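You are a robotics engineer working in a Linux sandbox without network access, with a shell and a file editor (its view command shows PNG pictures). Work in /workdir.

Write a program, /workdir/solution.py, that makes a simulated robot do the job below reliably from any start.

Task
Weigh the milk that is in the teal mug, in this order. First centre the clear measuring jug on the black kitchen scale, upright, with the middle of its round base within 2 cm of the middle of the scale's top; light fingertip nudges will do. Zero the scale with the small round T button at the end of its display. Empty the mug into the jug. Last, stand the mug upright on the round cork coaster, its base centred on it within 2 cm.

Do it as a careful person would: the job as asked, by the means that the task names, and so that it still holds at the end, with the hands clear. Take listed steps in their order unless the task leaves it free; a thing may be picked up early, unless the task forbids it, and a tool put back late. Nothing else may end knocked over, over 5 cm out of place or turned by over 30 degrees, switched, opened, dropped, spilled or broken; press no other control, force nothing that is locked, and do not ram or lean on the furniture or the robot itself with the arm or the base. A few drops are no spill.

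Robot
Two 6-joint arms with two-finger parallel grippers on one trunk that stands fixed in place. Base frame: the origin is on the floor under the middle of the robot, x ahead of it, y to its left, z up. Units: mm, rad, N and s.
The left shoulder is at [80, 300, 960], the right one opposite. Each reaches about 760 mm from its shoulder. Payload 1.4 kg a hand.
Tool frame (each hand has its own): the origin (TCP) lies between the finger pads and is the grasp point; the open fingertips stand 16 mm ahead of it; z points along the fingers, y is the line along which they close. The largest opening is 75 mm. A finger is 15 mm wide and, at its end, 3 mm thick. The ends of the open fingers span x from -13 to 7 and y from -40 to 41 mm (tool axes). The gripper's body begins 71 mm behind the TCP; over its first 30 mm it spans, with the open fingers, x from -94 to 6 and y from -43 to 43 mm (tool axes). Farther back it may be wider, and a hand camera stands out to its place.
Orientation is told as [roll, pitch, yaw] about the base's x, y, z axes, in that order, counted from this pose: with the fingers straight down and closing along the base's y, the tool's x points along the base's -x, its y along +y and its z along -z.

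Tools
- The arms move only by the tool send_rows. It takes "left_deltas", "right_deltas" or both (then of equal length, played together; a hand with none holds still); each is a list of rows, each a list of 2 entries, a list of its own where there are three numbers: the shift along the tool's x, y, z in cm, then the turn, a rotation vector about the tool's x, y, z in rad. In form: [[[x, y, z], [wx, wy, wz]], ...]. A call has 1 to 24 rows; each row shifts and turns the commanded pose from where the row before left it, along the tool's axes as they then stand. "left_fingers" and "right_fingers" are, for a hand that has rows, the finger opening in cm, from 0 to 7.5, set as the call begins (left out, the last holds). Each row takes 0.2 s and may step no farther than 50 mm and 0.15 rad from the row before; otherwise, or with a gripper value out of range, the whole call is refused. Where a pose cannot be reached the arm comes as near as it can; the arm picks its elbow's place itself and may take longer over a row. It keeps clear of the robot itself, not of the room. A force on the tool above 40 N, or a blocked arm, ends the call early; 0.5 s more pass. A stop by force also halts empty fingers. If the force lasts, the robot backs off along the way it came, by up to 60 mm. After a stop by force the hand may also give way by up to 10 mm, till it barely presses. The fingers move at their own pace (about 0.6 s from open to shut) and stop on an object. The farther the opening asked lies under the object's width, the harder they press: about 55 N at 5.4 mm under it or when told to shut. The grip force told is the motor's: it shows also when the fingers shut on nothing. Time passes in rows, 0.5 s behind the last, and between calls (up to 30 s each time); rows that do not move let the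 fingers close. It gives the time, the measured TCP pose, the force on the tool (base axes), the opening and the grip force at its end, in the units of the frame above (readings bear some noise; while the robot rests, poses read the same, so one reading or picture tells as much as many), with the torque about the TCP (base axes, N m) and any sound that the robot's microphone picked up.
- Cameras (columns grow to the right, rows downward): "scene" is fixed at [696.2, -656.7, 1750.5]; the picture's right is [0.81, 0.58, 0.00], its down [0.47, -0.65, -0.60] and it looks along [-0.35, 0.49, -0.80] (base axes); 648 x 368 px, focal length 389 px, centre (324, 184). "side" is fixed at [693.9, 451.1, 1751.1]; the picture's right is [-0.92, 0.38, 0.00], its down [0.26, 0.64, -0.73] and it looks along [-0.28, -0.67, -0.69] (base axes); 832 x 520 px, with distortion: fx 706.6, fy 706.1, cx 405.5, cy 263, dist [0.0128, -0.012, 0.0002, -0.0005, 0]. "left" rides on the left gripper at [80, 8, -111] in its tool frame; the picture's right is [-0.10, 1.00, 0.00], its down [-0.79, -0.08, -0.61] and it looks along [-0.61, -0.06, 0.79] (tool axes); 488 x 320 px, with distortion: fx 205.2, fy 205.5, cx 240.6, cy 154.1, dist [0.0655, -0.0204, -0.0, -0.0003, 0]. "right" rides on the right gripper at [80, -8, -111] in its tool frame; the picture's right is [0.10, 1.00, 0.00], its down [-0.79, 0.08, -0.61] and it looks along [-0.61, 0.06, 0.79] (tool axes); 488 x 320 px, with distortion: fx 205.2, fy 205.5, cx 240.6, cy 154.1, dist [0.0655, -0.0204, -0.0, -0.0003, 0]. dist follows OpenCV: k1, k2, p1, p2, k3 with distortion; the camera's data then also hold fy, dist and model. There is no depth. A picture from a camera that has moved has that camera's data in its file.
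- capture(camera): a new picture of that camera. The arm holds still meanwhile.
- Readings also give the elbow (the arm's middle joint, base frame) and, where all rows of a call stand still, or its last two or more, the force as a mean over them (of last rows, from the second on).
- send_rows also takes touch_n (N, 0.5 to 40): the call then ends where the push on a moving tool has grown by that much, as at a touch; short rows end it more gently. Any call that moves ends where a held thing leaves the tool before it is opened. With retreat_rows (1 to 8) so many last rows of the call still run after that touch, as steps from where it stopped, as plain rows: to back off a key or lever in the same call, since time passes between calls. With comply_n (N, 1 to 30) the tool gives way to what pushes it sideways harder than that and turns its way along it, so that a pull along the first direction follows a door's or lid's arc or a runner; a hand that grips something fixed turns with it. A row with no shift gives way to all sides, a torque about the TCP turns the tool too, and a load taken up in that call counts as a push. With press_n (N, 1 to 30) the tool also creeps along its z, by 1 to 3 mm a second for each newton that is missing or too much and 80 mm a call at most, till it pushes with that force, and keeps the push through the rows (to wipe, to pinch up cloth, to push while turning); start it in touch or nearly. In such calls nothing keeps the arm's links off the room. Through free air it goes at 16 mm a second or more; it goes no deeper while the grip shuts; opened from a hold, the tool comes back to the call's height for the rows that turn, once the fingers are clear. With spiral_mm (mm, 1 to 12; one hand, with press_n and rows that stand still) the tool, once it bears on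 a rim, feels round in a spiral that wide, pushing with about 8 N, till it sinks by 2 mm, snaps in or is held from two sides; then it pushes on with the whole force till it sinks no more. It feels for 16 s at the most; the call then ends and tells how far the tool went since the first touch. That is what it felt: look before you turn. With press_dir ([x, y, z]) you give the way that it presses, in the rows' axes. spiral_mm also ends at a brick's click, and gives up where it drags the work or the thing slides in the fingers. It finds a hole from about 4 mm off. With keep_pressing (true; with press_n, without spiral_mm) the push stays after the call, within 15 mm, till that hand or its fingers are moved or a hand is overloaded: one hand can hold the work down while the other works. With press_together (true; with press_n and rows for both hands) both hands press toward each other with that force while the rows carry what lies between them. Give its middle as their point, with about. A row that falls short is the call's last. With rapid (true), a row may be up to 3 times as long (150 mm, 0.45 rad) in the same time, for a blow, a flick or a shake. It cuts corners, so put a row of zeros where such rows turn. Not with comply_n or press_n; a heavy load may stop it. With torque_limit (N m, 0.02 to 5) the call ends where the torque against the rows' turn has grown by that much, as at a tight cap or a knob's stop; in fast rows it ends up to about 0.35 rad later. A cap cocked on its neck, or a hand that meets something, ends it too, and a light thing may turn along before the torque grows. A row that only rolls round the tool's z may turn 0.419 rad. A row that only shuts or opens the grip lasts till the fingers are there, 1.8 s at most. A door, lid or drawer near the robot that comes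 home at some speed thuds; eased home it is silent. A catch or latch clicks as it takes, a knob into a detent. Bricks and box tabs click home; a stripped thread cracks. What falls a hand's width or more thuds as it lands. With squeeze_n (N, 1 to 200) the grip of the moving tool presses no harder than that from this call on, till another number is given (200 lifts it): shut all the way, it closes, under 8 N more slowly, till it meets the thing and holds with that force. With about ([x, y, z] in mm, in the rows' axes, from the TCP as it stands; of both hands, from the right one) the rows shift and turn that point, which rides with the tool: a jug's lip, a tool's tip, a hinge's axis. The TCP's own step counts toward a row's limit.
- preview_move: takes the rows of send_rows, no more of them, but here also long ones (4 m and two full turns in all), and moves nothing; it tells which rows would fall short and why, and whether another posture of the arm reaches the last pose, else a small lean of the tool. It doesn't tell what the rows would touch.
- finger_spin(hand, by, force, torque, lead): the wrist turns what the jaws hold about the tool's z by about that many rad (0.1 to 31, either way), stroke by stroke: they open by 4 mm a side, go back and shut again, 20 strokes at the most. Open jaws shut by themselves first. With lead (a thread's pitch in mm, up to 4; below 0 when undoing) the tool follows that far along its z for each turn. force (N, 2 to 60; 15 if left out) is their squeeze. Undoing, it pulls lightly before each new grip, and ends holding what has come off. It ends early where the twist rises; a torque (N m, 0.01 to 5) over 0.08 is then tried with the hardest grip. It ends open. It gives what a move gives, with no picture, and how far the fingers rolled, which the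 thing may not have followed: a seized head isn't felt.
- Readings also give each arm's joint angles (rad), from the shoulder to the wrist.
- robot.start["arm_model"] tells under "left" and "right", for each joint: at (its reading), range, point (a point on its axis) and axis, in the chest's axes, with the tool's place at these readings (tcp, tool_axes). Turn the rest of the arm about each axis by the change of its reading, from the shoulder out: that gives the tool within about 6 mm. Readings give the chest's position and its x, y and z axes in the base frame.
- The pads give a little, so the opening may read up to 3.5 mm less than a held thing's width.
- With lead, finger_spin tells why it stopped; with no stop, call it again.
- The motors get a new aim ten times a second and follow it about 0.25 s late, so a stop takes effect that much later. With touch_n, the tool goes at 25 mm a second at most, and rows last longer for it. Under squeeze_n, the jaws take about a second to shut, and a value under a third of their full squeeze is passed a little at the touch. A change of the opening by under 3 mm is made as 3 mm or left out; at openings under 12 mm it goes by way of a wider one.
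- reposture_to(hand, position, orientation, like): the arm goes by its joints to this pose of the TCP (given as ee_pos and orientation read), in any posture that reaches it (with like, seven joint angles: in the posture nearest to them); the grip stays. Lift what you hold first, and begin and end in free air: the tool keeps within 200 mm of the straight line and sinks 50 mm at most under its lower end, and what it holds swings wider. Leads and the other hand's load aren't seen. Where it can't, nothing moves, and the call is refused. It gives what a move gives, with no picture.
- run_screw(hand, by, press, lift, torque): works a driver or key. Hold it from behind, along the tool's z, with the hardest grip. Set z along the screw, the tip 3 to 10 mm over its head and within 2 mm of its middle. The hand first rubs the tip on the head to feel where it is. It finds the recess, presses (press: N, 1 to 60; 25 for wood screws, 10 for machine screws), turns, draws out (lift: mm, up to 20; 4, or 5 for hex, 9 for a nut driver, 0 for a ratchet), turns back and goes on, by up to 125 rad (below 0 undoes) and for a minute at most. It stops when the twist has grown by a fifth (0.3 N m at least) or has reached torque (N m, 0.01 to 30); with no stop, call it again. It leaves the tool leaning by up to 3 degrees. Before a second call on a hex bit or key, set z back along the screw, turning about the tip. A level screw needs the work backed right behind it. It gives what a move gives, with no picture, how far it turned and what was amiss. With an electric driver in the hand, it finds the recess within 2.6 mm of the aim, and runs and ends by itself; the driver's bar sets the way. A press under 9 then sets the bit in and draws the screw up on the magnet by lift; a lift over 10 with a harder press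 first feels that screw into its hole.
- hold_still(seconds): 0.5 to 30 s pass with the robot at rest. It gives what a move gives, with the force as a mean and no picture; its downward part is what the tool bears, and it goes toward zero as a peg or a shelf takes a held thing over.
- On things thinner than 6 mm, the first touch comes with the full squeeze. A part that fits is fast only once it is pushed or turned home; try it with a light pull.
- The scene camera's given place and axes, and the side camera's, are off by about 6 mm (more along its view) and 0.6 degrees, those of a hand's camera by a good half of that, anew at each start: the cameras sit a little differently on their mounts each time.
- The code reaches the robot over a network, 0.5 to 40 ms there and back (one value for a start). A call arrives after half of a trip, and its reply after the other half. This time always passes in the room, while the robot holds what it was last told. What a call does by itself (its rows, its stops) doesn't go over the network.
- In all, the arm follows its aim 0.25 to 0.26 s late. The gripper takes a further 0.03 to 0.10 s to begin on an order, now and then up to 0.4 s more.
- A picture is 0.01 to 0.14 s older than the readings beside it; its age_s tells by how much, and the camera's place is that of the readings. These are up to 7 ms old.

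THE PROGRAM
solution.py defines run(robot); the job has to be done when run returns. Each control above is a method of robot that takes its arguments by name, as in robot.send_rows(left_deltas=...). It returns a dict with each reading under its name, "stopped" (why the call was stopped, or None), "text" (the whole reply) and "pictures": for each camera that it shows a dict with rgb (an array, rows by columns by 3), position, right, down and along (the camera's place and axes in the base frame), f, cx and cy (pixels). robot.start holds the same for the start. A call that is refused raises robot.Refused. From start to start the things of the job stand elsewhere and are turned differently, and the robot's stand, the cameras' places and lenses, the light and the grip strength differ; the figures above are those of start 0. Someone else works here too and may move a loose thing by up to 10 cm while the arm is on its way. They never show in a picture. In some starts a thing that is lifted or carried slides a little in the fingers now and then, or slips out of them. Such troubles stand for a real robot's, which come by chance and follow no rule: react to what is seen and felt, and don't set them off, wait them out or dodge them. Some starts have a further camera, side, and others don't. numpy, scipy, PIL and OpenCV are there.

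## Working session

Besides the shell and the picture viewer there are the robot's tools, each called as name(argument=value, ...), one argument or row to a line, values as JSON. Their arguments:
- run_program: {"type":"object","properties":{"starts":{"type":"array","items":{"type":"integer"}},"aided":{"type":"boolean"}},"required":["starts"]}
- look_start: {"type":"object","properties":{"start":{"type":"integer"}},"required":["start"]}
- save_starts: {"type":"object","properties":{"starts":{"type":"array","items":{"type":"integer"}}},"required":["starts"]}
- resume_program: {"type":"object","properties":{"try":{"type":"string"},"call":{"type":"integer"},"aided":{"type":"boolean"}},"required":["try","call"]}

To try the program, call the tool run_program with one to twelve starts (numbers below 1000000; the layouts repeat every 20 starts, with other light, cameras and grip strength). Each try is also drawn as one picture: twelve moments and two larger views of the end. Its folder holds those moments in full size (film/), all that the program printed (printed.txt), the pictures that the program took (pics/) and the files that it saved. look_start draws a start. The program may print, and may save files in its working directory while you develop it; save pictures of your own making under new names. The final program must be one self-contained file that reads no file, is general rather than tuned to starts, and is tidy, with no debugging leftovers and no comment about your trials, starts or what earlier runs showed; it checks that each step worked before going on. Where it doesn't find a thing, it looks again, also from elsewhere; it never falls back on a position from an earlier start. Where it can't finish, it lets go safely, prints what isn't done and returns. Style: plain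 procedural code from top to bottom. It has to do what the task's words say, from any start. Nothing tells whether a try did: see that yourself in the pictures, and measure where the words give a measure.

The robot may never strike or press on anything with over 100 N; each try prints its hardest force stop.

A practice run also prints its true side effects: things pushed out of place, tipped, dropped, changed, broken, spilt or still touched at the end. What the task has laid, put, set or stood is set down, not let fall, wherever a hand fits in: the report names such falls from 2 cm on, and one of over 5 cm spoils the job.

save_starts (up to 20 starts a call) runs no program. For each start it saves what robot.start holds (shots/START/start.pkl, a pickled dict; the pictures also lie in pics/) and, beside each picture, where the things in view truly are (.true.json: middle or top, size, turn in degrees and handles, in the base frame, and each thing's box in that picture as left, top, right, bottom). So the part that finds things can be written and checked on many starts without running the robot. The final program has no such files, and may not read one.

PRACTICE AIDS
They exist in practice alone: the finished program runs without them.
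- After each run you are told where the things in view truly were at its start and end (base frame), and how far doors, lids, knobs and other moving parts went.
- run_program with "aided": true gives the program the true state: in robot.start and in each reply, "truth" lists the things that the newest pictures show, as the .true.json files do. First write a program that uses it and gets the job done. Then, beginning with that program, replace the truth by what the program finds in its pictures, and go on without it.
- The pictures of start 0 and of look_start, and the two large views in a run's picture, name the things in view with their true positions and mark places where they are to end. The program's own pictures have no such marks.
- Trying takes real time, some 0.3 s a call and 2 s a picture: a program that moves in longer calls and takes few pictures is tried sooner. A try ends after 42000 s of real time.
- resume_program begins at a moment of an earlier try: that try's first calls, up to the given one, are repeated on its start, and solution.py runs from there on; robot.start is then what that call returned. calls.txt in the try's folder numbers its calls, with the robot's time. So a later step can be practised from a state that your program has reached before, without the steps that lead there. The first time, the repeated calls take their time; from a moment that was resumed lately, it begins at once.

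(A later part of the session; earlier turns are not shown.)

```bash
cd /workdir/dev; ls -la . parts; cat build.py; cat devlog.py; cat parts/a_geo.py; cat parts/b_cam.py
```

```text
.:
total 192
drwxr-xr-x 4 agent agent 4096 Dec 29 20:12 .
drwxr-xr-x 7 agent agent 4096 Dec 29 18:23 ..
drwxr-xr-x 2 agent agent 4096 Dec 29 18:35 __pycache__
-rw-r--r-- 1 agent agent  488 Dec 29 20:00 build.py
-rw-r--r-- 1 agent agent 1520 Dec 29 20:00 devlog.py
-rw-r--r-- 1 agent agent 1791 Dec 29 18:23 kin.py
-rw-r--r-- 1 agent agent 3125 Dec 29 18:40 lib.py
-rw-r--r-- 1 agent agent 2618 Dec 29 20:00 m1.py
-rw-r--r-- 1 agent agent 2841 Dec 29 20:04 m2.py
drwxr-xr-x 2 agent agent 4096 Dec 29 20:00 parts
-rw-r--r-- 1 agent agent 1906 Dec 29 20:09 per.py
-rw-r--r-- 1 agent agent  890 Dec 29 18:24 show.py
-rw-r--r-- 1 agent agent 1510 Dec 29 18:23 t1.py
-rw-r--r-- 1 agent agent  625 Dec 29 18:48 t10.py
-rw-r--r-- 1 agent agent 1351 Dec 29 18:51 t11.py
-rw-r--r-- 1 agent agent 1389 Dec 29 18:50 t12.py
-rw-r--r-- 1 agent agent  734 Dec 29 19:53 t13.py
-rw-r--r-- 1 agent agent 1281 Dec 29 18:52 t14.py
-rw-r--r-- 1 agent agent  700 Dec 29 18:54 t15.py
-rw-r--r-- 1 agent agent  499 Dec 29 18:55 t16.py
-rw-r--r-- 1 agent agent 1147 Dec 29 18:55 t17.py
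-rw-r--r-- 1 agent agent  840 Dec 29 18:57 t18.py
-rw-r--r-- 1 agent agent  672 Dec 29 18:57 t19.py
-rw-r--r-- 1 agent agent  402 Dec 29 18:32 t2.py
-rw-r--r-- 1 agent agent  571 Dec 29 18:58 t20.py
-rw-r--r-- 1 agent agent  686 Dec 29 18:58 t21.py
-rw-r--r-- 1 agent agent 1049 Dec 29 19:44 t22.py
-rw-r--r-- 1 agent agent  568 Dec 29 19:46 t23.py
-rw-r--r-- 1 agent agent  573 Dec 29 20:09 t24.py
-rw-r--r-- 1 agent agent  844 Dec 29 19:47 t25.py
-rw-r--r-- 1 agent agent 1946 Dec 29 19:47 t26.py
-rw-r--r-- 1 agent agent  461 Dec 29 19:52 t27.py
-rw-r--r-- 1 agent agent 1022 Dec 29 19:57 t28.py
-rw-r--r-- 1 agent agent  688 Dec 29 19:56 t29.py
-rw-r--r-- 1 agent agent 1286 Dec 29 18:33 t3.py
-rw-r--r-- 1 agent agent 2435 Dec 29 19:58 t30.py
-rw-r--r-- 1 agent agent 1071 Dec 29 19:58 t31.py
-rw-r--r-- 1 agent agent  378 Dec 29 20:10 t32.py
-rw-r--r-- 1 agent agent  519 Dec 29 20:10 t33.py
-rw-r--r-- 1 agent agent 1359 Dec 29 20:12 t34.py
-rw-r--r-- 1 agent agent  341 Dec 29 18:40 t4.py
-rw-r--r-- 1 agent agent 1020 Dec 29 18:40 t5.py
-rw-r--r-- 1 agent agent  361 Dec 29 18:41 t6.py
-rw-r--r-- 1 agent agent  828 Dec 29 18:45 t7.py
-rw-r--r-- 1 agent agent  616 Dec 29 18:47 t8.py
-rw-r--r-- 1 agent agent  777 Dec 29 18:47 t9.py
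-rw-r--r-- 1 agent agent 1907 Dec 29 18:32 vis.py

parts:
total 52
drwxr-xr-x 2 agent agent 4096 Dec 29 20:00 .
drwxr-xr-x 4 agent agent 4096 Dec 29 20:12 ..
-rw-r--r-- 1 agent agent 2835 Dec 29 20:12 a_geo.py
-rw-r--r-- 1 agent agent 6701 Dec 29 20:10 b_cam.py
-rw-r--r-- 1 agent agent 6263 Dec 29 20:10 c_find.py
-rw-r--r-- 1 agent agent 3133 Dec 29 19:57 c_jug.py
-rw-r--r-- 1 agent agent 4921 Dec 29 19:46 c_mug.py
-rw-r--r-- 1 agent agent 9898 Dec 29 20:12 d_move.py
import sys,glob,re
final=len(sys.argv)>1 and sys.argv[1]=='final'
main=sys.argv[1] if len(sys.argv)>1 and not final else None
s=''.join(open(f).read() for f in sorted(glob.glob('/workdir/dev/parts/[a-z]_*.py')))
if final: s=''.join(l for l in s.splitlines(True) if '#DEV' not in l)
else:
    s+='\n\n'+open('/workdir/dev/devlog.py').read()
    if main: s+='\n\n'+open(main).read()
open('/workdir/solution.py','w').write(s)
compile(s,'solution','exec'); print(len(s.splitlines()),'lines')
# exec'd into the development build only
import pickle as _pk, os as _os
np.set_printoptions(precision=1,suppress=True,linewidth=200)
_dev={'truth':{},'shots':[],'tag':'','n':0}
def log(*a):
    with open('log.txt','a') as f: print(*[round(float(x),2) if isinstance(x,(float,np.floating)) else x for x in a],file=f)
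def tag(t): _dev['tag']=t; log('##',t,'call',_dev['n'])
def dev_reply(control,arguments,reply):
    _dev['n']+=1
    for t in reply.get('truth') or []: _dev['truth'][t['name']]=t
    if control=='capture':
        cam=arguments['camera']; p=dict(reply['pictures'][cam])
        p.update(tag=_dev['tag'],cam=cam,read={k:v for k,v in state['reading'].items() if k.startswith(('left_','right_','clock'))},truth=dict(_dev['truth']),mount=dict(state['mount']))
        _dev['shots'].append(p); _pk.dump(_dev['shots'],open('shots.pkl','wb')); log('   shot',len(_dev['shots'])-1,cam)
    x=[(k,reply[k]) for k in reply if 'out of reach' in k or 'sound' in k or 'hear' in k]
    if reply.get('stopped') or x: log('   !!',reply.get('stopped'),x)
def dev_move(h,way):
    p,R=tool(h); r=state['reading']
    log('  %3d %5.1f %s'%(_dev['n'],r['clock'],h[0]),p,'e',p-way[-1][0],np.degrees(rotation_vector(R@way[-1][1].T)),'F',r[h+'_contact_force'],'g',r[h+'_finger_gap'],r[h+'_grip_force'])
def true(n):
    t=_dev['truth'].get(n)
    if t is None: return None
    c=np.array(t['centre'],float); c[2]=t['foot_top_z'][0]
    c-={'mug':19.5,'measuring jug':15}.get(n,0)*level(t['yaw'])
    return c,t['yaw'],t['tilt']
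import cv2
import numpy as np
from scipy.spatial.transform import Rotation

# Sizes in mm. Each thing's own frame has its origin on the surface that it stands on.
COUNTER = 920.0
SCALE_HALF, SCALE_TOP, SCALE_CORNER, SCALE_SLAB = (110.0, 85.0), 18.0, 17.0, 5.0
DISPLAY, DISPLAY_HALF = (-88.0, 0.0), (12.5, 30.5)
BUTTON, BUTTON_R = np.array([-86.0, -55.0, 21.0]), 8.5
JUG_BASE_R, JUG_RIM_R, JUG_H, JUG_BAR = 49.0, 60.0, 145.0, 95.0
JUG_HANDLE = np.array([[61, 133], [78, 133], [91, 127], [95.5, 113], [95, 50], [93.5, 32]], float)
MUG_R, MUG_H = 39.0, 95.0
MUG_HANDLE = np.array([[41, 80], [55, 80], [65, 76], [70.5, 65], [70.5, 43], [67, 32], [59, 26], [41, 20.5]], float)
COASTER_R, COASTER_H = 48.0, 7.0
TIP = np.array([4.0, 0.0, 16.0])  # the fingertips in the tool frame
FINGER = [[-59, 4, -39], [-11.6, -1, 1.2], [3.4, 0, 15], [5.4, 2.7, 14.3], [7.4, 6.4, -15.8], [7.4, 14, -34], [7.4, 22, -54]]
FINGERS_DOWN = np.diag([-1.0, 1.0, -1.0])
HANDS = {"left": 1, "right": -1}
UP = np.array([0.0, 0.0, 1.0])

# Weights of red, green and blue that tell one surface from another.
LIGHT, WARM, WOOD, TEAL, HAZE = np.array([[1, 1, 1], [4.5, 0, -1.5], [6, 0, -6.6], [-3, 3, 0], [-0.75, 0, 3]]) / 3

state = {}


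class Failed(Exception):
    """A step that cannot be done."""


class Stopped(Failed):
    """A move that the robot ended early."""


# ---------------------------------------------------------------- geometry

def rotation(vector):
    return Rotation.from_rotvec(np.asarray(vector, float)).as_matrix()


def rotation_vector(matrix):
    return Rotation.from_matrix(matrix).as_rotvec()


def about_z(degrees):
    return rotation(UP * np.radians(degrees))


def level(degrees):
    """The level unit vector(s) at this azimuth."""
    a = np.radians(degrees)
    return np.stack([np.cos(a), np.sin(a), 0 * a], -1)


def azimuth(vector):
    return np.degrees(np.arctan2(vector[..., 1], vector[..., 0]))


def wrap(degrees):
    return (degrees + 180) % 360 - 180


def aim(az, pitch, roll=0):
    """Tool axes for fingers that point along az, pitch degrees below level."""
    return about_z(az) @ rotation([0, np.radians(pitch - 90), 0]) @ FINGERS_DOWN @ about_z(roll)


def segments(corners, step, closed=False):
    """Cuts a polyline into short pieces, as an array of pairs of ends."""
    corners = np.asarray(corners, float)
    if closed:
        corners = np.vstack([corners, corners[:1]])
    pieces = []
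    for a, b in zip(corners, corners[1:]):
        points = np.linspace(a, b, max(1, round(np.linalg.norm(b - a) / step)) + 1)
        pieces.append(np.stack([points[:-1], points[1:]], 1))
    return np.vstack(pieces)


def arc(centre, radius, count, first=0, last=360):
    points = np.asarray(centre, float) + radius * level(np.linspace(first, last, count + 1))
    return np.stack([points[:-1], points[1:]], 1)


# ---------------------------------------------------------------- pictures

def project(view, points):
    local = (points - view["position"]) @ view["axes"].T
    depth = np.maximum(local[..., 2], 1.0)
    x, y = local[..., 0] / depth, local[..., 1] / depth
    k1, k2, p1, p2, k3 = view["dist"]
    r = np.minimum(x * x + y * y, 3.0)
    gain = 1 + r * (k1 + r * (k2 + r * k3))
    u = x * gain + 2 * p1 * x * y + p2 * (r + 2 * x * x)
    v = y * gain + 2 * p2 * x * y + p1 * (r + 2 * y * y)
    return np.stack([u, v], -1) * view["focal"] + view["centre"]


def sample(image, pixels):
    """The image's values at these pixels; zero outside it."""
    flat = np.clip(pixels, -9, 9999).astype(np.float32).reshape(-1, 2)
    rows = np.pad(flat, ((0, -len(flat) % 1024), (0, 0))).reshape(-1, 1024, 2)
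    values = cv2.remap(image, rows, None, cv2.INTER_LINEAR).reshape((-1,) + image.shape[2:])
    return values[:len(flat)].reshape(pixels.shape[:-1] + image.shape[2:])


def make_view(picture):
    """A picture with its lens model and the colour measures that the finders use."""
    rgb = cv2.GaussianBlur(np.asarray(picture["rgb"], np.float32), (0, 0), 0.7)
    rgb *= 130 / np.percentile(rgb, 65)
    red, green, blue = rgb.transpose(2, 0, 1)
    wood = (red - blue) / (red + blue + 20)
    return {
        "position": np.array(picture["position"], float),
        "axes": np.array([picture["right"], picture["down"], picture["along"]], float),
        "focal": np.array([picture["f"], picture.get("fy", picture["f"])], float),
        "centre": np.array([picture["cx"], picture["cy"]], float),
        "dist": np.array(picture.get("dist", np.zeros(5)), float),
        "colour": rgb,
        "light": rgb.mean(2),
        "wood": wood,
        "woodiness": np.percentile(wood, 80),
        "teal": np.clip((np.minimum(green, 1.5 * blue) - red) / (green + red + 16) / 0.08 - 0.6, 0, 1),
        "free": np.ones(red.shape, np.float32),
    }


def colour_step(view, spots, reach):
    """The change of colour across these pixels, and whether the hand leaves both sides in sight."""
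    clear = np.minimum(sample(view["free"], spots + reach), sample(view["free"], spots - reach)) > 0.9
    return sample(view["colour"], spots + reach) - sample(view["colour"], spots - reach), clear


def step_size(step, tint):
    """How much of a colour step goes the way of the tint; with no tint, any change counts."""
    return np.sqrt((step ** 2).mean(-1)) if tint is None else np.maximum((step * tint).sum(-1), 0)


def piece_frames(view, pieces):
    """Each piece's middle in the picture, its extent, and the unit normal toward its right side."""
    ends = project(view, pieces)
    along = ends[..., 1, :] - ends[..., 0, :]
    return ends.mean(-2), along, along[..., ::-1] * [-1, 1] / (np.linalg.norm(along, axis=-1, keepdims=True) + 1e-6)


def edge_votes(view, pieces, tint, contrast, half=1.5):
    """From 0 to 1, how well each piece lies on an edge with more of the tint on its right."""
    middle, _, normal = piece_frames(view, pieces)
    step, clear = colour_step(view, middle, half * normal)
    size = step_size(step, tint)
    return clear * size / (size + contrast)


def lattice(*ranges):
    return np.stack(np.meshgrid(*ranges, indexing="ij"), -1).reshape(-1, len(ranges))


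def fit_edges(view, outline, guess, prior, spread, tint, contrast, reaches):
    """Refines the parameters of outline(parameters) until it lies on the picture's edges.

    Returns them, and for each piece whether it found an edge.
    """
    x, spread = np.array(guess, float), np.array(spread, float)
    tint = None if tint is None else np.reshape(tint, (-1, 1, 3))
    for reach in reaches:
        offsets = np.arange(-2 * reach, 2 * reach + 0.1, 0.5)
        middle, along, normal = piece_frames(view, outline(x))
        spots = middle[:, None] + offsets[:, None] * normal[:, None]
        step, clear = colour_step(view, spots + np.multiply.outer([-0.33, 0, 0.33], along[:, None]), normal[:, None])
        size = step_size(step.mean(0), tint) * clear[1]
        peaks = (size >= np.roll(size, 1, 1)) & (size >= np.roll(size, -1, 1))
        strength = peaks * size ** 2 / (size ** 2 + contrast ** 2)
        nudged = [project(view, outline(x + 0.01 * d)).mean(1) for d in np.diag(spread)]
        slope = np.stack([((m - middle) * normal).sum(1) / 0.01 for m in nudged], 1)
        move = np.zeros(len(x))
        for width in np.geomspace(reach, max(0.8, reach / 4), 8):
            weight = strength * np.exp(-0.5 * ((offsets - (slope @ move)[:, None]) / width) ** 2)
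            total = weight.sum(1)
            trust = total / (total + 0.25) / max(1.0, width)
            target = weight @ offsets / (total + 1e-9)
            move = np.linalg.solve((slope.T * trust) @ slope + np.eye(len(x)),
                                   slope.T @ (trust * target) + (prior - x) / spread)
        x = x + move * spread
    return x, total > 0.3


def finger_outline(gap):
    """Both fingers' silhouettes in the tool frame, as the hand's camera sees them."""
    pieces = []
    for side in (1, -1):
        edge = np.array(FINGER) + [0, gap / 2, 0]
        pieces.append(segments((edge * [1, side, 1])[::side], 3.5))
    return np.vstack(pieces)


def gripper_mask(view, gap):
    """Zero for the pixels that the hand itself covers; the view is in the tool frame."""
    free = np.ones_like(view["free"])
    solids = [[[x, y, z] for x in (-94, 12) for y in (-62, 62) for z in (-100, -69)]]
    for side in (1, -1):
        finger = np.array(FINGER[2:] + [[-94, 0, -71], [7, 23, -68], [7, 0, -68]]) + [0, gap / 2, 0]
        solids.append(finger * [1, side, 1])
    for solid in solids:
        edges = np.vstack([np.linspace(a, b, 6) for a in np.array(solid, float) for b in np.array(solid, float)])
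        hull = cv2.convexHull(np.clip(project(view, edges), -2000, 2000).astype(np.int32))
        cv2.fillConvexPoly(free, hull, 0)
    return cv2.erode(free, np.ones((5, 5)))


def reframe(view, origin, axes):
    """The same view, told in the frame that has this origin and these axes."""
    return dict(view, position=(view["position"] - origin) @ axes, axes=view["axes"] @ axes)


def mount_error(view, gap):
    """Where the camera truly sits, from where it sees the fingers; the view is in the tool frame."""
    fingers = finger_outline(gap)
    shifts = lattice(*[np.arange(-10, 10.1, 1.25)] * 3)
    votes = edge_votes(view, fingers - shifts[:, None, None], -WARM, 40, 2).mean(1)
    guess = shifts[np.argmax(votes - 0.0003 * (shifts ** 2).sum(1))]
    shift, found = fit_edges(view, lambda x: fingers - x, guess, np.zeros(3), [4, 4, 4], -WARM, 25, (3, 2))
    return shift, found.mean()
```

```bash
cd /workdir/dev; cat parts/c_find.py parts/c_jug.py parts/c_mug.py
```

```text
# ---------------------------------------------------------------- finding things
# A pose is [x, y, yaw, height error, tilt about x, tilt about y]. The last three stand for the
# error in the camera's own pose, which turns about view["pivot"].

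def placed(view, pose, points):
    """Points of a thing with this pose, or with each of many poses, where the view's camera data put them."""
    pose = np.asarray(pose, float)
    tilt = rotation(np.radians(pose[..., [4, 5, 5]]) * [1, 1, 0]).swapaxes(-1, -2)
    turn = rotation(np.radians(pose[..., 2:3]) * UP).swapaxes(-1, -2)
    origin = pose[..., None, [0, 1, 3]] + UP * COUNTER - view["pivot"]
    moved = (np.reshape(points, (-1, 3)) @ turn + origin) @ tilt + view["pivot"]
    return moved.reshape(pose.shape[:-1] + np.shape(points))


def frame_of(view, pose):
    """The origin and axes of a thing with this pose."""
    return placed(view, pose, np.zeros(3)), rotation(np.radians([pose[4], pose[5], 0])) @ about_z(pose[2])


def seen_from(view, pose):
    return reframe(view, *frame_of(view, pose))


def fit_pose(view, pieces, guess, tint, contrast, reaches, turn=0.01):
    """Refines a pose until these pieces of the thing's outline lie on edges."""
    height, tilt = view["slack"]
    return fit_edges(view, lambda pose: placed(view, pose, pieces), guess, np.r_[guess[:3], 0, 0, 0],
                     [40, 40, turn, height, tilt, tilt], tint, contrast, reaches)


def climb(view, score, guess, shift, turn, start=1.0):
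    """The pose near this guess that scores best, by drawing ever closer samples round the best ones."""
    spread = np.array([shift, shift, turn, view["slack"][0], view["slack"][1], view["slack"][1]])
    draw, centre, scatter = np.random.default_rng(0), np.zeros(6), np.diag([1, 1, 1, start, start ** 2, start ** 2])
    for _ in range(10):
        tries = draw.multivariate_normal(centre, scatter, 400)
        merit = score(guess + tries * spread) - 0.005 * ((tries + guess / spread)[:, 3:] ** 2).sum(1)
        best = tries[np.argsort(-merit)[:40]]
        centre, scatter = best.mean(0), 1.4 * np.cov(best.T)
    return guess + centre * spread, merit.max()


def search_area(near, reach, step):
    """Grid lines over the counter: round a place, or over all that the arms can reach."""
    if near is None:
        return np.arange(320.0, 830, step), np.arange(-680.0, 420, step)
    return [c + np.arange(-reach, reach + 1.0, step) for c in near[:2]]


def peaks_of(places, votes, count, apart):
    """The best places that lie well apart from one another."""
    votes, best = votes.copy(), []
    for _ in range(count):
        best.append(places[np.argmax(votes)])
        votes[np.linalg.norm((places - best[-1])[:, :3], axis=1) < apart] = -9
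    return best


def box_outline(centre, half, corner, step):
    """A rounded rectangle on the scale's top, anticlockwise."""
    middles = np.array([(1, 1), (-1, 1), (-1, -1), (1, -1)]) * (np.array(half) - corner) + centre
    corners = [np.r_[middle, SCALE_TOP] + corner * level(90 * i + a) for i, middle in enumerate(middles)
               for a in ((0, 30, 60, 90) if corner else (0,))]
    return segments(corners, step, closed=True)


def scale_outline(camera):
    """The edges of the scale and of its display as seen from this point, and the tint outside each."""
    plate, display = box_outline((0, 0), SCALE_HALF, SCALE_CORNER, 9), box_outline(DISPLAY, DISPLAY_HALF, 0, 4.5)
    outward = np.cross(plate[:, 1] - plate[:, 0], UP)
    plate[((camera - plate[:, 0]) * outward).sum(1) > 0, :, 2] -= SCALE_SLAB
    return np.vstack([plate, display]), np.array([WOOD] * len(plate) + [-LIGHT] * len(display))


def scale_votes(view, poses, detail=2):
    """For a scale with each of these poses: dark and grey within it, wood round it, a bright display, sharp edges."""
    def mean_on(image, centre, half, corner, margins, step):
        points = np.vstack([box_outline(centre, np.add(half, m), corner, step).mean(1) for m in margins])
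        return sample(image * view["free"], project(view, placed(view, poses, points))).mean(1)

    def edges_on(pieces, tint, half):
        return edge_votes(view, placed(view, poses, pieces), tint, 30, half).mean(1)

    bright = np.clip(np.log((view["light"] + 20) / 125), -0.6, 0.6)
    wood = np.clip(view["wood"] / view["woodiness"] / 0.25 - 2, -1, 1) / 2
    counter = wood + 0.4 * np.minimum(bright, 0)
    votes = (mean_on(counter, (0, 0), SCALE_HALF, SCALE_CORNER, (7, 16), 40)
             - mean_on(counter, (0, 0), SCALE_HALF, SCALE_CORNER, (-5, -14, -45), 40))
    if detail:
        votes += 0.7 * (mean_on(bright - np.maximum(wood, 0), DISPLAY, DISPLAY_HALF, 0, (-2, -5), 12)
                        - mean_on(bright, DISPLAY, DISPLAY_HALF, 0, (3, 7), 12))
        votes += edges_on(box_outline((0, 0), SCALE_HALF, SCALE_CORNER, 25), None, 2.5)
    if detail > 1:
        display = np.vstack([segments(side, np.linalg.norm(side[1] - side[0]) / 4) for side in box_outline(DISPLAY, DISPLAY_HALF, 0, 99)])
        votes = 0.4 * votes + 0.8 * edges_on(display, -LIGHT, 1.5) \
            + 0.4 * edges_on(arc(BUTTON - UP, BUTTON_R, 8), None, 1.5)
    return votes


def find_scale(view, near=None):
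    """The scale's pose, a grey plate on wood with a bright display at one end, and how well it fits."""
    tilts = np.unique(np.round(view["slack"][1] * np.array([-1.0, 0, 1])))
    poses = lattice(*search_area(near, 120, 15), np.arange(-90.0, 90, 15), [0.0], [0.0], tilts)
    rough = [climb(view, lambda tries: scale_votes(view, tries, 1), guess + [0, 0, flip, 0, 0, 0], 12, 8)
             for guess in peaks_of(poses, scale_votes(view, poses, 0), 4, 40) for flip in (0, 180)]
    best = [pose for pose, _ in sorted(rough, key=lambda c: -c[1])[:2]]
    best += [climb(view, lambda tries: scale_votes(view, tries), pose, 7, 2, 0.4)[0] for pose in best]
    return max((fit_scale(view, pose) for pose in best), key=lambda fit: fit[1])


def fit_scale(view, guess):
    pieces, tints = scale_outline(seen_from(view, guess)["position"])
    pose, found = fit_pose(view, pieces, guess, tints, 12, (3, 2), 10)
    support = (found[tints[:, 0] > 0].mean() + found[tints[:, 0] < 0].mean()) / 2
    return pose, (support + scale_votes(view, pose[None])[0] / 1.6) / 2


def band_edges(pieces, camera, half_width):
    """Both edges of a strip along these pieces, as the camera sees it, with the strip on their left."""
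    side = np.cross(pieces.mean(-2) - camera, pieces[..., 1, :] - pieces[..., 0, :])
    side /= np.linalg.norm(side, axis=-1, keepdims=True)
    shift = (side * half_width(side)[..., None])[..., None, :]
    return np.concatenate([pieces + shift, (pieces - shift)[..., ::-1, :]], -3)


def plastic_votes(view, pieces):
    """How well each piece lies on an edge of clear plastic: hazy on its left, or a thin dark line."""
    middle, _, normal = piece_frames(view, pieces)
    left, line, right = (sample(view["light"] * view["free"], middle + d * normal) for d in (-2.1, -0.3, 1.5))
    dark = np.maximum(np.minimum(left, right) - line, 0) * (line > 0)
    return np.maximum(edge_votes(view, pieces, -HAZE, 10, 1.3), dark / (dark + DARKC))
DARKC=4


def jug_outline(camera):
    """The edges of the jug's foot, sides and rim, with the plastic on their left."""
    facing, distance = azimuth(camera), np.hypot(*camera[:2])
    flare = (JUG_RIM_R - JUG_BASE_R) / JUG_H
    half = np.degrees(np.arccos(np.clip((JUG_BASE_R + flare * camera[2]) / distance, 0, 0.9)))
    left, right = ([JUG_BASE_R * level(a), JUG_RIM_R * level(a) + UP * JUG_H] for a in (facing - half, facing + half))
    foot = arc(UP * 1.5, JUG_BASE_R - 0.5, 30, facing - half, facing + half)
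    rim = band_edges(arc(UP * (JUG_H - 1), JUG_RIM_R - 1, 14), camera,
                     lambda side: np.full(len(side), 0.0025 * np.linalg.norm(camera)))
    return np.vstack([foot, segments(left[::-1], 10), segments(right, 10), rim])


def find_jug(view, near=(0, 0), reach=100):
    """The middle of the jug's base, for a view in the scale's frame, and its votes and those of the next best."""
    spots = lattice(*search_area(near, reach, 2.5), [SCALE_TOP])
    pieces = jug_outline(view["position"] - spots.mean(0))
    votes = plastic_votes(view, spots[:, None, None] + pieces).mean(1)
    fits = []
    for spot in peaks_of(spots, votes, 3, 15):
        close = spot + lattice(*[np.arange(-4.0, 4.1, 0.8)] * 2, [0.0])
        votes = plastic_votes(view, close[:, None, None] + jug_outline(view["position"] - spot)).mean(1)
        fits.append((votes.max(), close[np.argmax(votes)]))
    fits.sort(key=lambda fit: -fit[0])
    return fits[0][1], fits[0][0], fits[1][0]


def jug_handle_votes(view, spot):
    """For each turn of the jug, 0 to 359 degrees, how well its handle fits the view."""
    line = segments(JUG_HANDLE, 5)
    outward = level(np.arange(360.0))[:, None]
    pieces = spot + line[..., :1] * outward[:, None] + line[..., 1:] * UP
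    edges = band_edges(pieces, view["position"], lambda side: np.hypot(4.7, 9 * (side * np.cross(UP, outward)).sum(-1)))
    apart = np.ones_like(view["free"])
    for a, b in np.clip(project(view, spot + jug_outline(view["position"] - spot)), -2000, 2000).round().astype(int):
        cv2.line(apart, a, b, 0, 3)
    votes = plastic_votes(view, edges) * sample(apart, project(view, edges.mean(-2)))
    return np.sqrt(votes.reshape(360, 2, -1).mean(2).prod(1))

def mug_outline(camera):
    """The edges of the mug's teal wall as seen from this point of the mug's frame."""
    facing, radius = azimuth(camera), MUG_R - EDGE
    half = np.degrees(np.arccos(min(0.9, radius / np.hypot(*camera[:2]))))
    left, right = radius * level(facing - half), radius * level(facing + half)
    steep = np.clip(camera[2] / np.linalg.norm(camera - MUG_R * level(facing)), 0, 1)
    foot = arc(UP * FOOT * (1 - np.sqrt(1 - steep ** 2)), radius - FOOT * (1 - steep), 14, facing - 0.8 * half, facing + 0.8 * half)
    rim = arc(UP * MUG_H, radius - (RIM if camera[2] > MUG_H else 1), 14, facing + 0.8 * half, facing - 0.8 * half)
    return np.vstack([segments([left + UP * 90, left + UP * 12], 5), foot,
                      segments([right + UP * 12, right + UP * 90], 5), rim])
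EDGE,FOOT,RIM=0.8,5,1.5


def mug_votes(view, spots):
    """For a mug at each of these spots: the share of teal on its wall, and just outside it."""
    toward = view["position"] - spots
    facing = azimuth(toward)[:, None]
    half = np.degrees(np.arccos(np.minimum(0.9, MUG_R / np.hypot(toward[:, :1], toward[:, 1:2]))))
    wall = [[a, MUG_R, z] for a in (-0.7, -0.35, 0, 0.35, 0.7) for z in (10, 35, 60, 88)]
    around = [[a, MUG_R + 6, z] for a in (-1, 1) for z in (12, 40, 60, 85)]
    around += [[a, r, z] for a in (-0.6, -0.2, 0.2, 0.6) for r, z in ((MUG_R, -7), (MUG_R - 8, MUG_H + 6))]
    teal = (view["teal"] - 0.4) * view["free"]
    shares = []
    for part in (np.array(wall), np.array(around)):
        points = spots[:, None] + part[:, 1:2] * level(facing + half * part[:, 0]) + part[:, 2:] * UP
        shares.append(sample(teal, project(view, points)).mean(1) + 0.4)
    return shares


def find_mug(view, near=None, reach=150):
    """The mug's pose, without its turn: a teal wall with no teal round it."""
    spots = lattice(*search_area(near, reach, 7), COUNTER + view["slack"][1] * np.arange(-6.0, 7, 2))
    for step in (3, 0):
        inside, outside = mug_votes(view, spots)
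        best = spots[np.argmax(inside - outside - 0.001 * np.abs(spots[:, 2] - COUNTER))]
        spots = best + step * lattice(*[np.arange(-4.0, 5)] * 3) * [1, 1, min(1, view["slack"][1])]
    return fit_mug(view, [best[0], best[1], 0, best[2] - COUNTER, 0, 0])


def fit_mug(view, pose):
    for tint, reach in ((-TEAL, 5), (None, 4), (None, 2)):
        pose, found = fit_pose(view, mug_outline(seen_from(view, pose)["position"]), pose, tint, 15, [reach])
    inside, outside = mug_votes(seen_from(view, pose), np.zeros((1, 3)))
    return pose, found.mean(), (inside - outside)[0]


def handle_votes(view, pose):
    """For each turn of the mug, 0 to 359 degrees, how much teal lies where its handle would stick out."""
    own = seen_from(view, pose)
    line = segments(MUG_HANDLE, 4).mean(1)
    points = line[:, :1] * level(np.arange(360.0))[:, None] + line[:, 1:] * UP
    wall = np.vstack([arc(UP * z, MUG_R + 4, 24)[:, 0] for z in (0, MUG_H + 2)])
    beside = view["free"].copy()
    cv2.fillConvexPoly(beside, cv2.convexHull(np.clip(project(own, wall), -2000, 2000).astype(np.int32)), 0)
    width = view["focal"][0] * 3 / np.linalg.norm(own["position"])
    teal = cv2.GaussianBlur(view["teal"], (0, 0), max(0.5, width)) - 0.25
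    return sample(teal * beside, project(own, points)).mean(1)


def coaster_outline(camera):
    rim = arc(UP * COASTER_H, COASTER_R, 48)
    rim[((camera - rim[:, 0]) * rim[:, 0] * [1, 1, 0]).sum(1) > 0, :, 2] = CN
    return rim
CN=7


def find_coaster(view, near=None, reach=150):
    """The coaster's pose: a closed round edge about a plain, warm-coloured disc."""
    spots = lattice(*search_area(near, reach, 3), [-12.0, 0, 12] if near is not None else [0.0]) + UP * COUNTER
    middle = project(view, spots[:, None] + arc(UP * COASTER_H, 25, 8)[:, 0])
    spots = spots[(sample(view["wood"] * view["free"], middle) > 0.08).mean(1) > 0.6]
    if not len(spots):
        return np.zeros(6), 0, 0
    rim = arc(UP * (COASTER_H - 2), COASTER_R, 24)
    votes = edge_votes(view, spots[:, None, None] + rim, None, 12, 1.2).mean(1)
    fits = []
    for _ in range(5):
        best = spots[np.argmax(votes)]
        votes[np.linalg.norm((spots - best)[:, :2], axis=1) < 20] = -1
        pieces = coaster_outline(view["position"] - best)
        pose, found = fit_pose(view, pieces, [best[0], best[1], 0, best[2] - COUNTER, 0, 0], None, 6, (3, 2))
        own = seen_from(view, pose)
        across = edge_votes(own, pieces, None, 10, 1.2)
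        spokes = np.stack([pieces[:, 0] * [0.8, 0.8, 1], pieces[:, 0] * [0.9, 0.9, 1]], 1)
        within = edge_votes(own, np.vstack([spokes, pieces * [0.8, 0.8, 1], pieces * [0.4, 0.4, 1]]), None, 10, 1.2)
        fits.append((across.mean() - within.mean(), found.mean(), pose))
    fits.sort(key=lambda f: -f[0])
    return fits[0][2], fits[0][0], fits[1][0] if np.linalg.norm((fits[1][2]-fits[0][2])[:2])>15 else fits[2][0]
```

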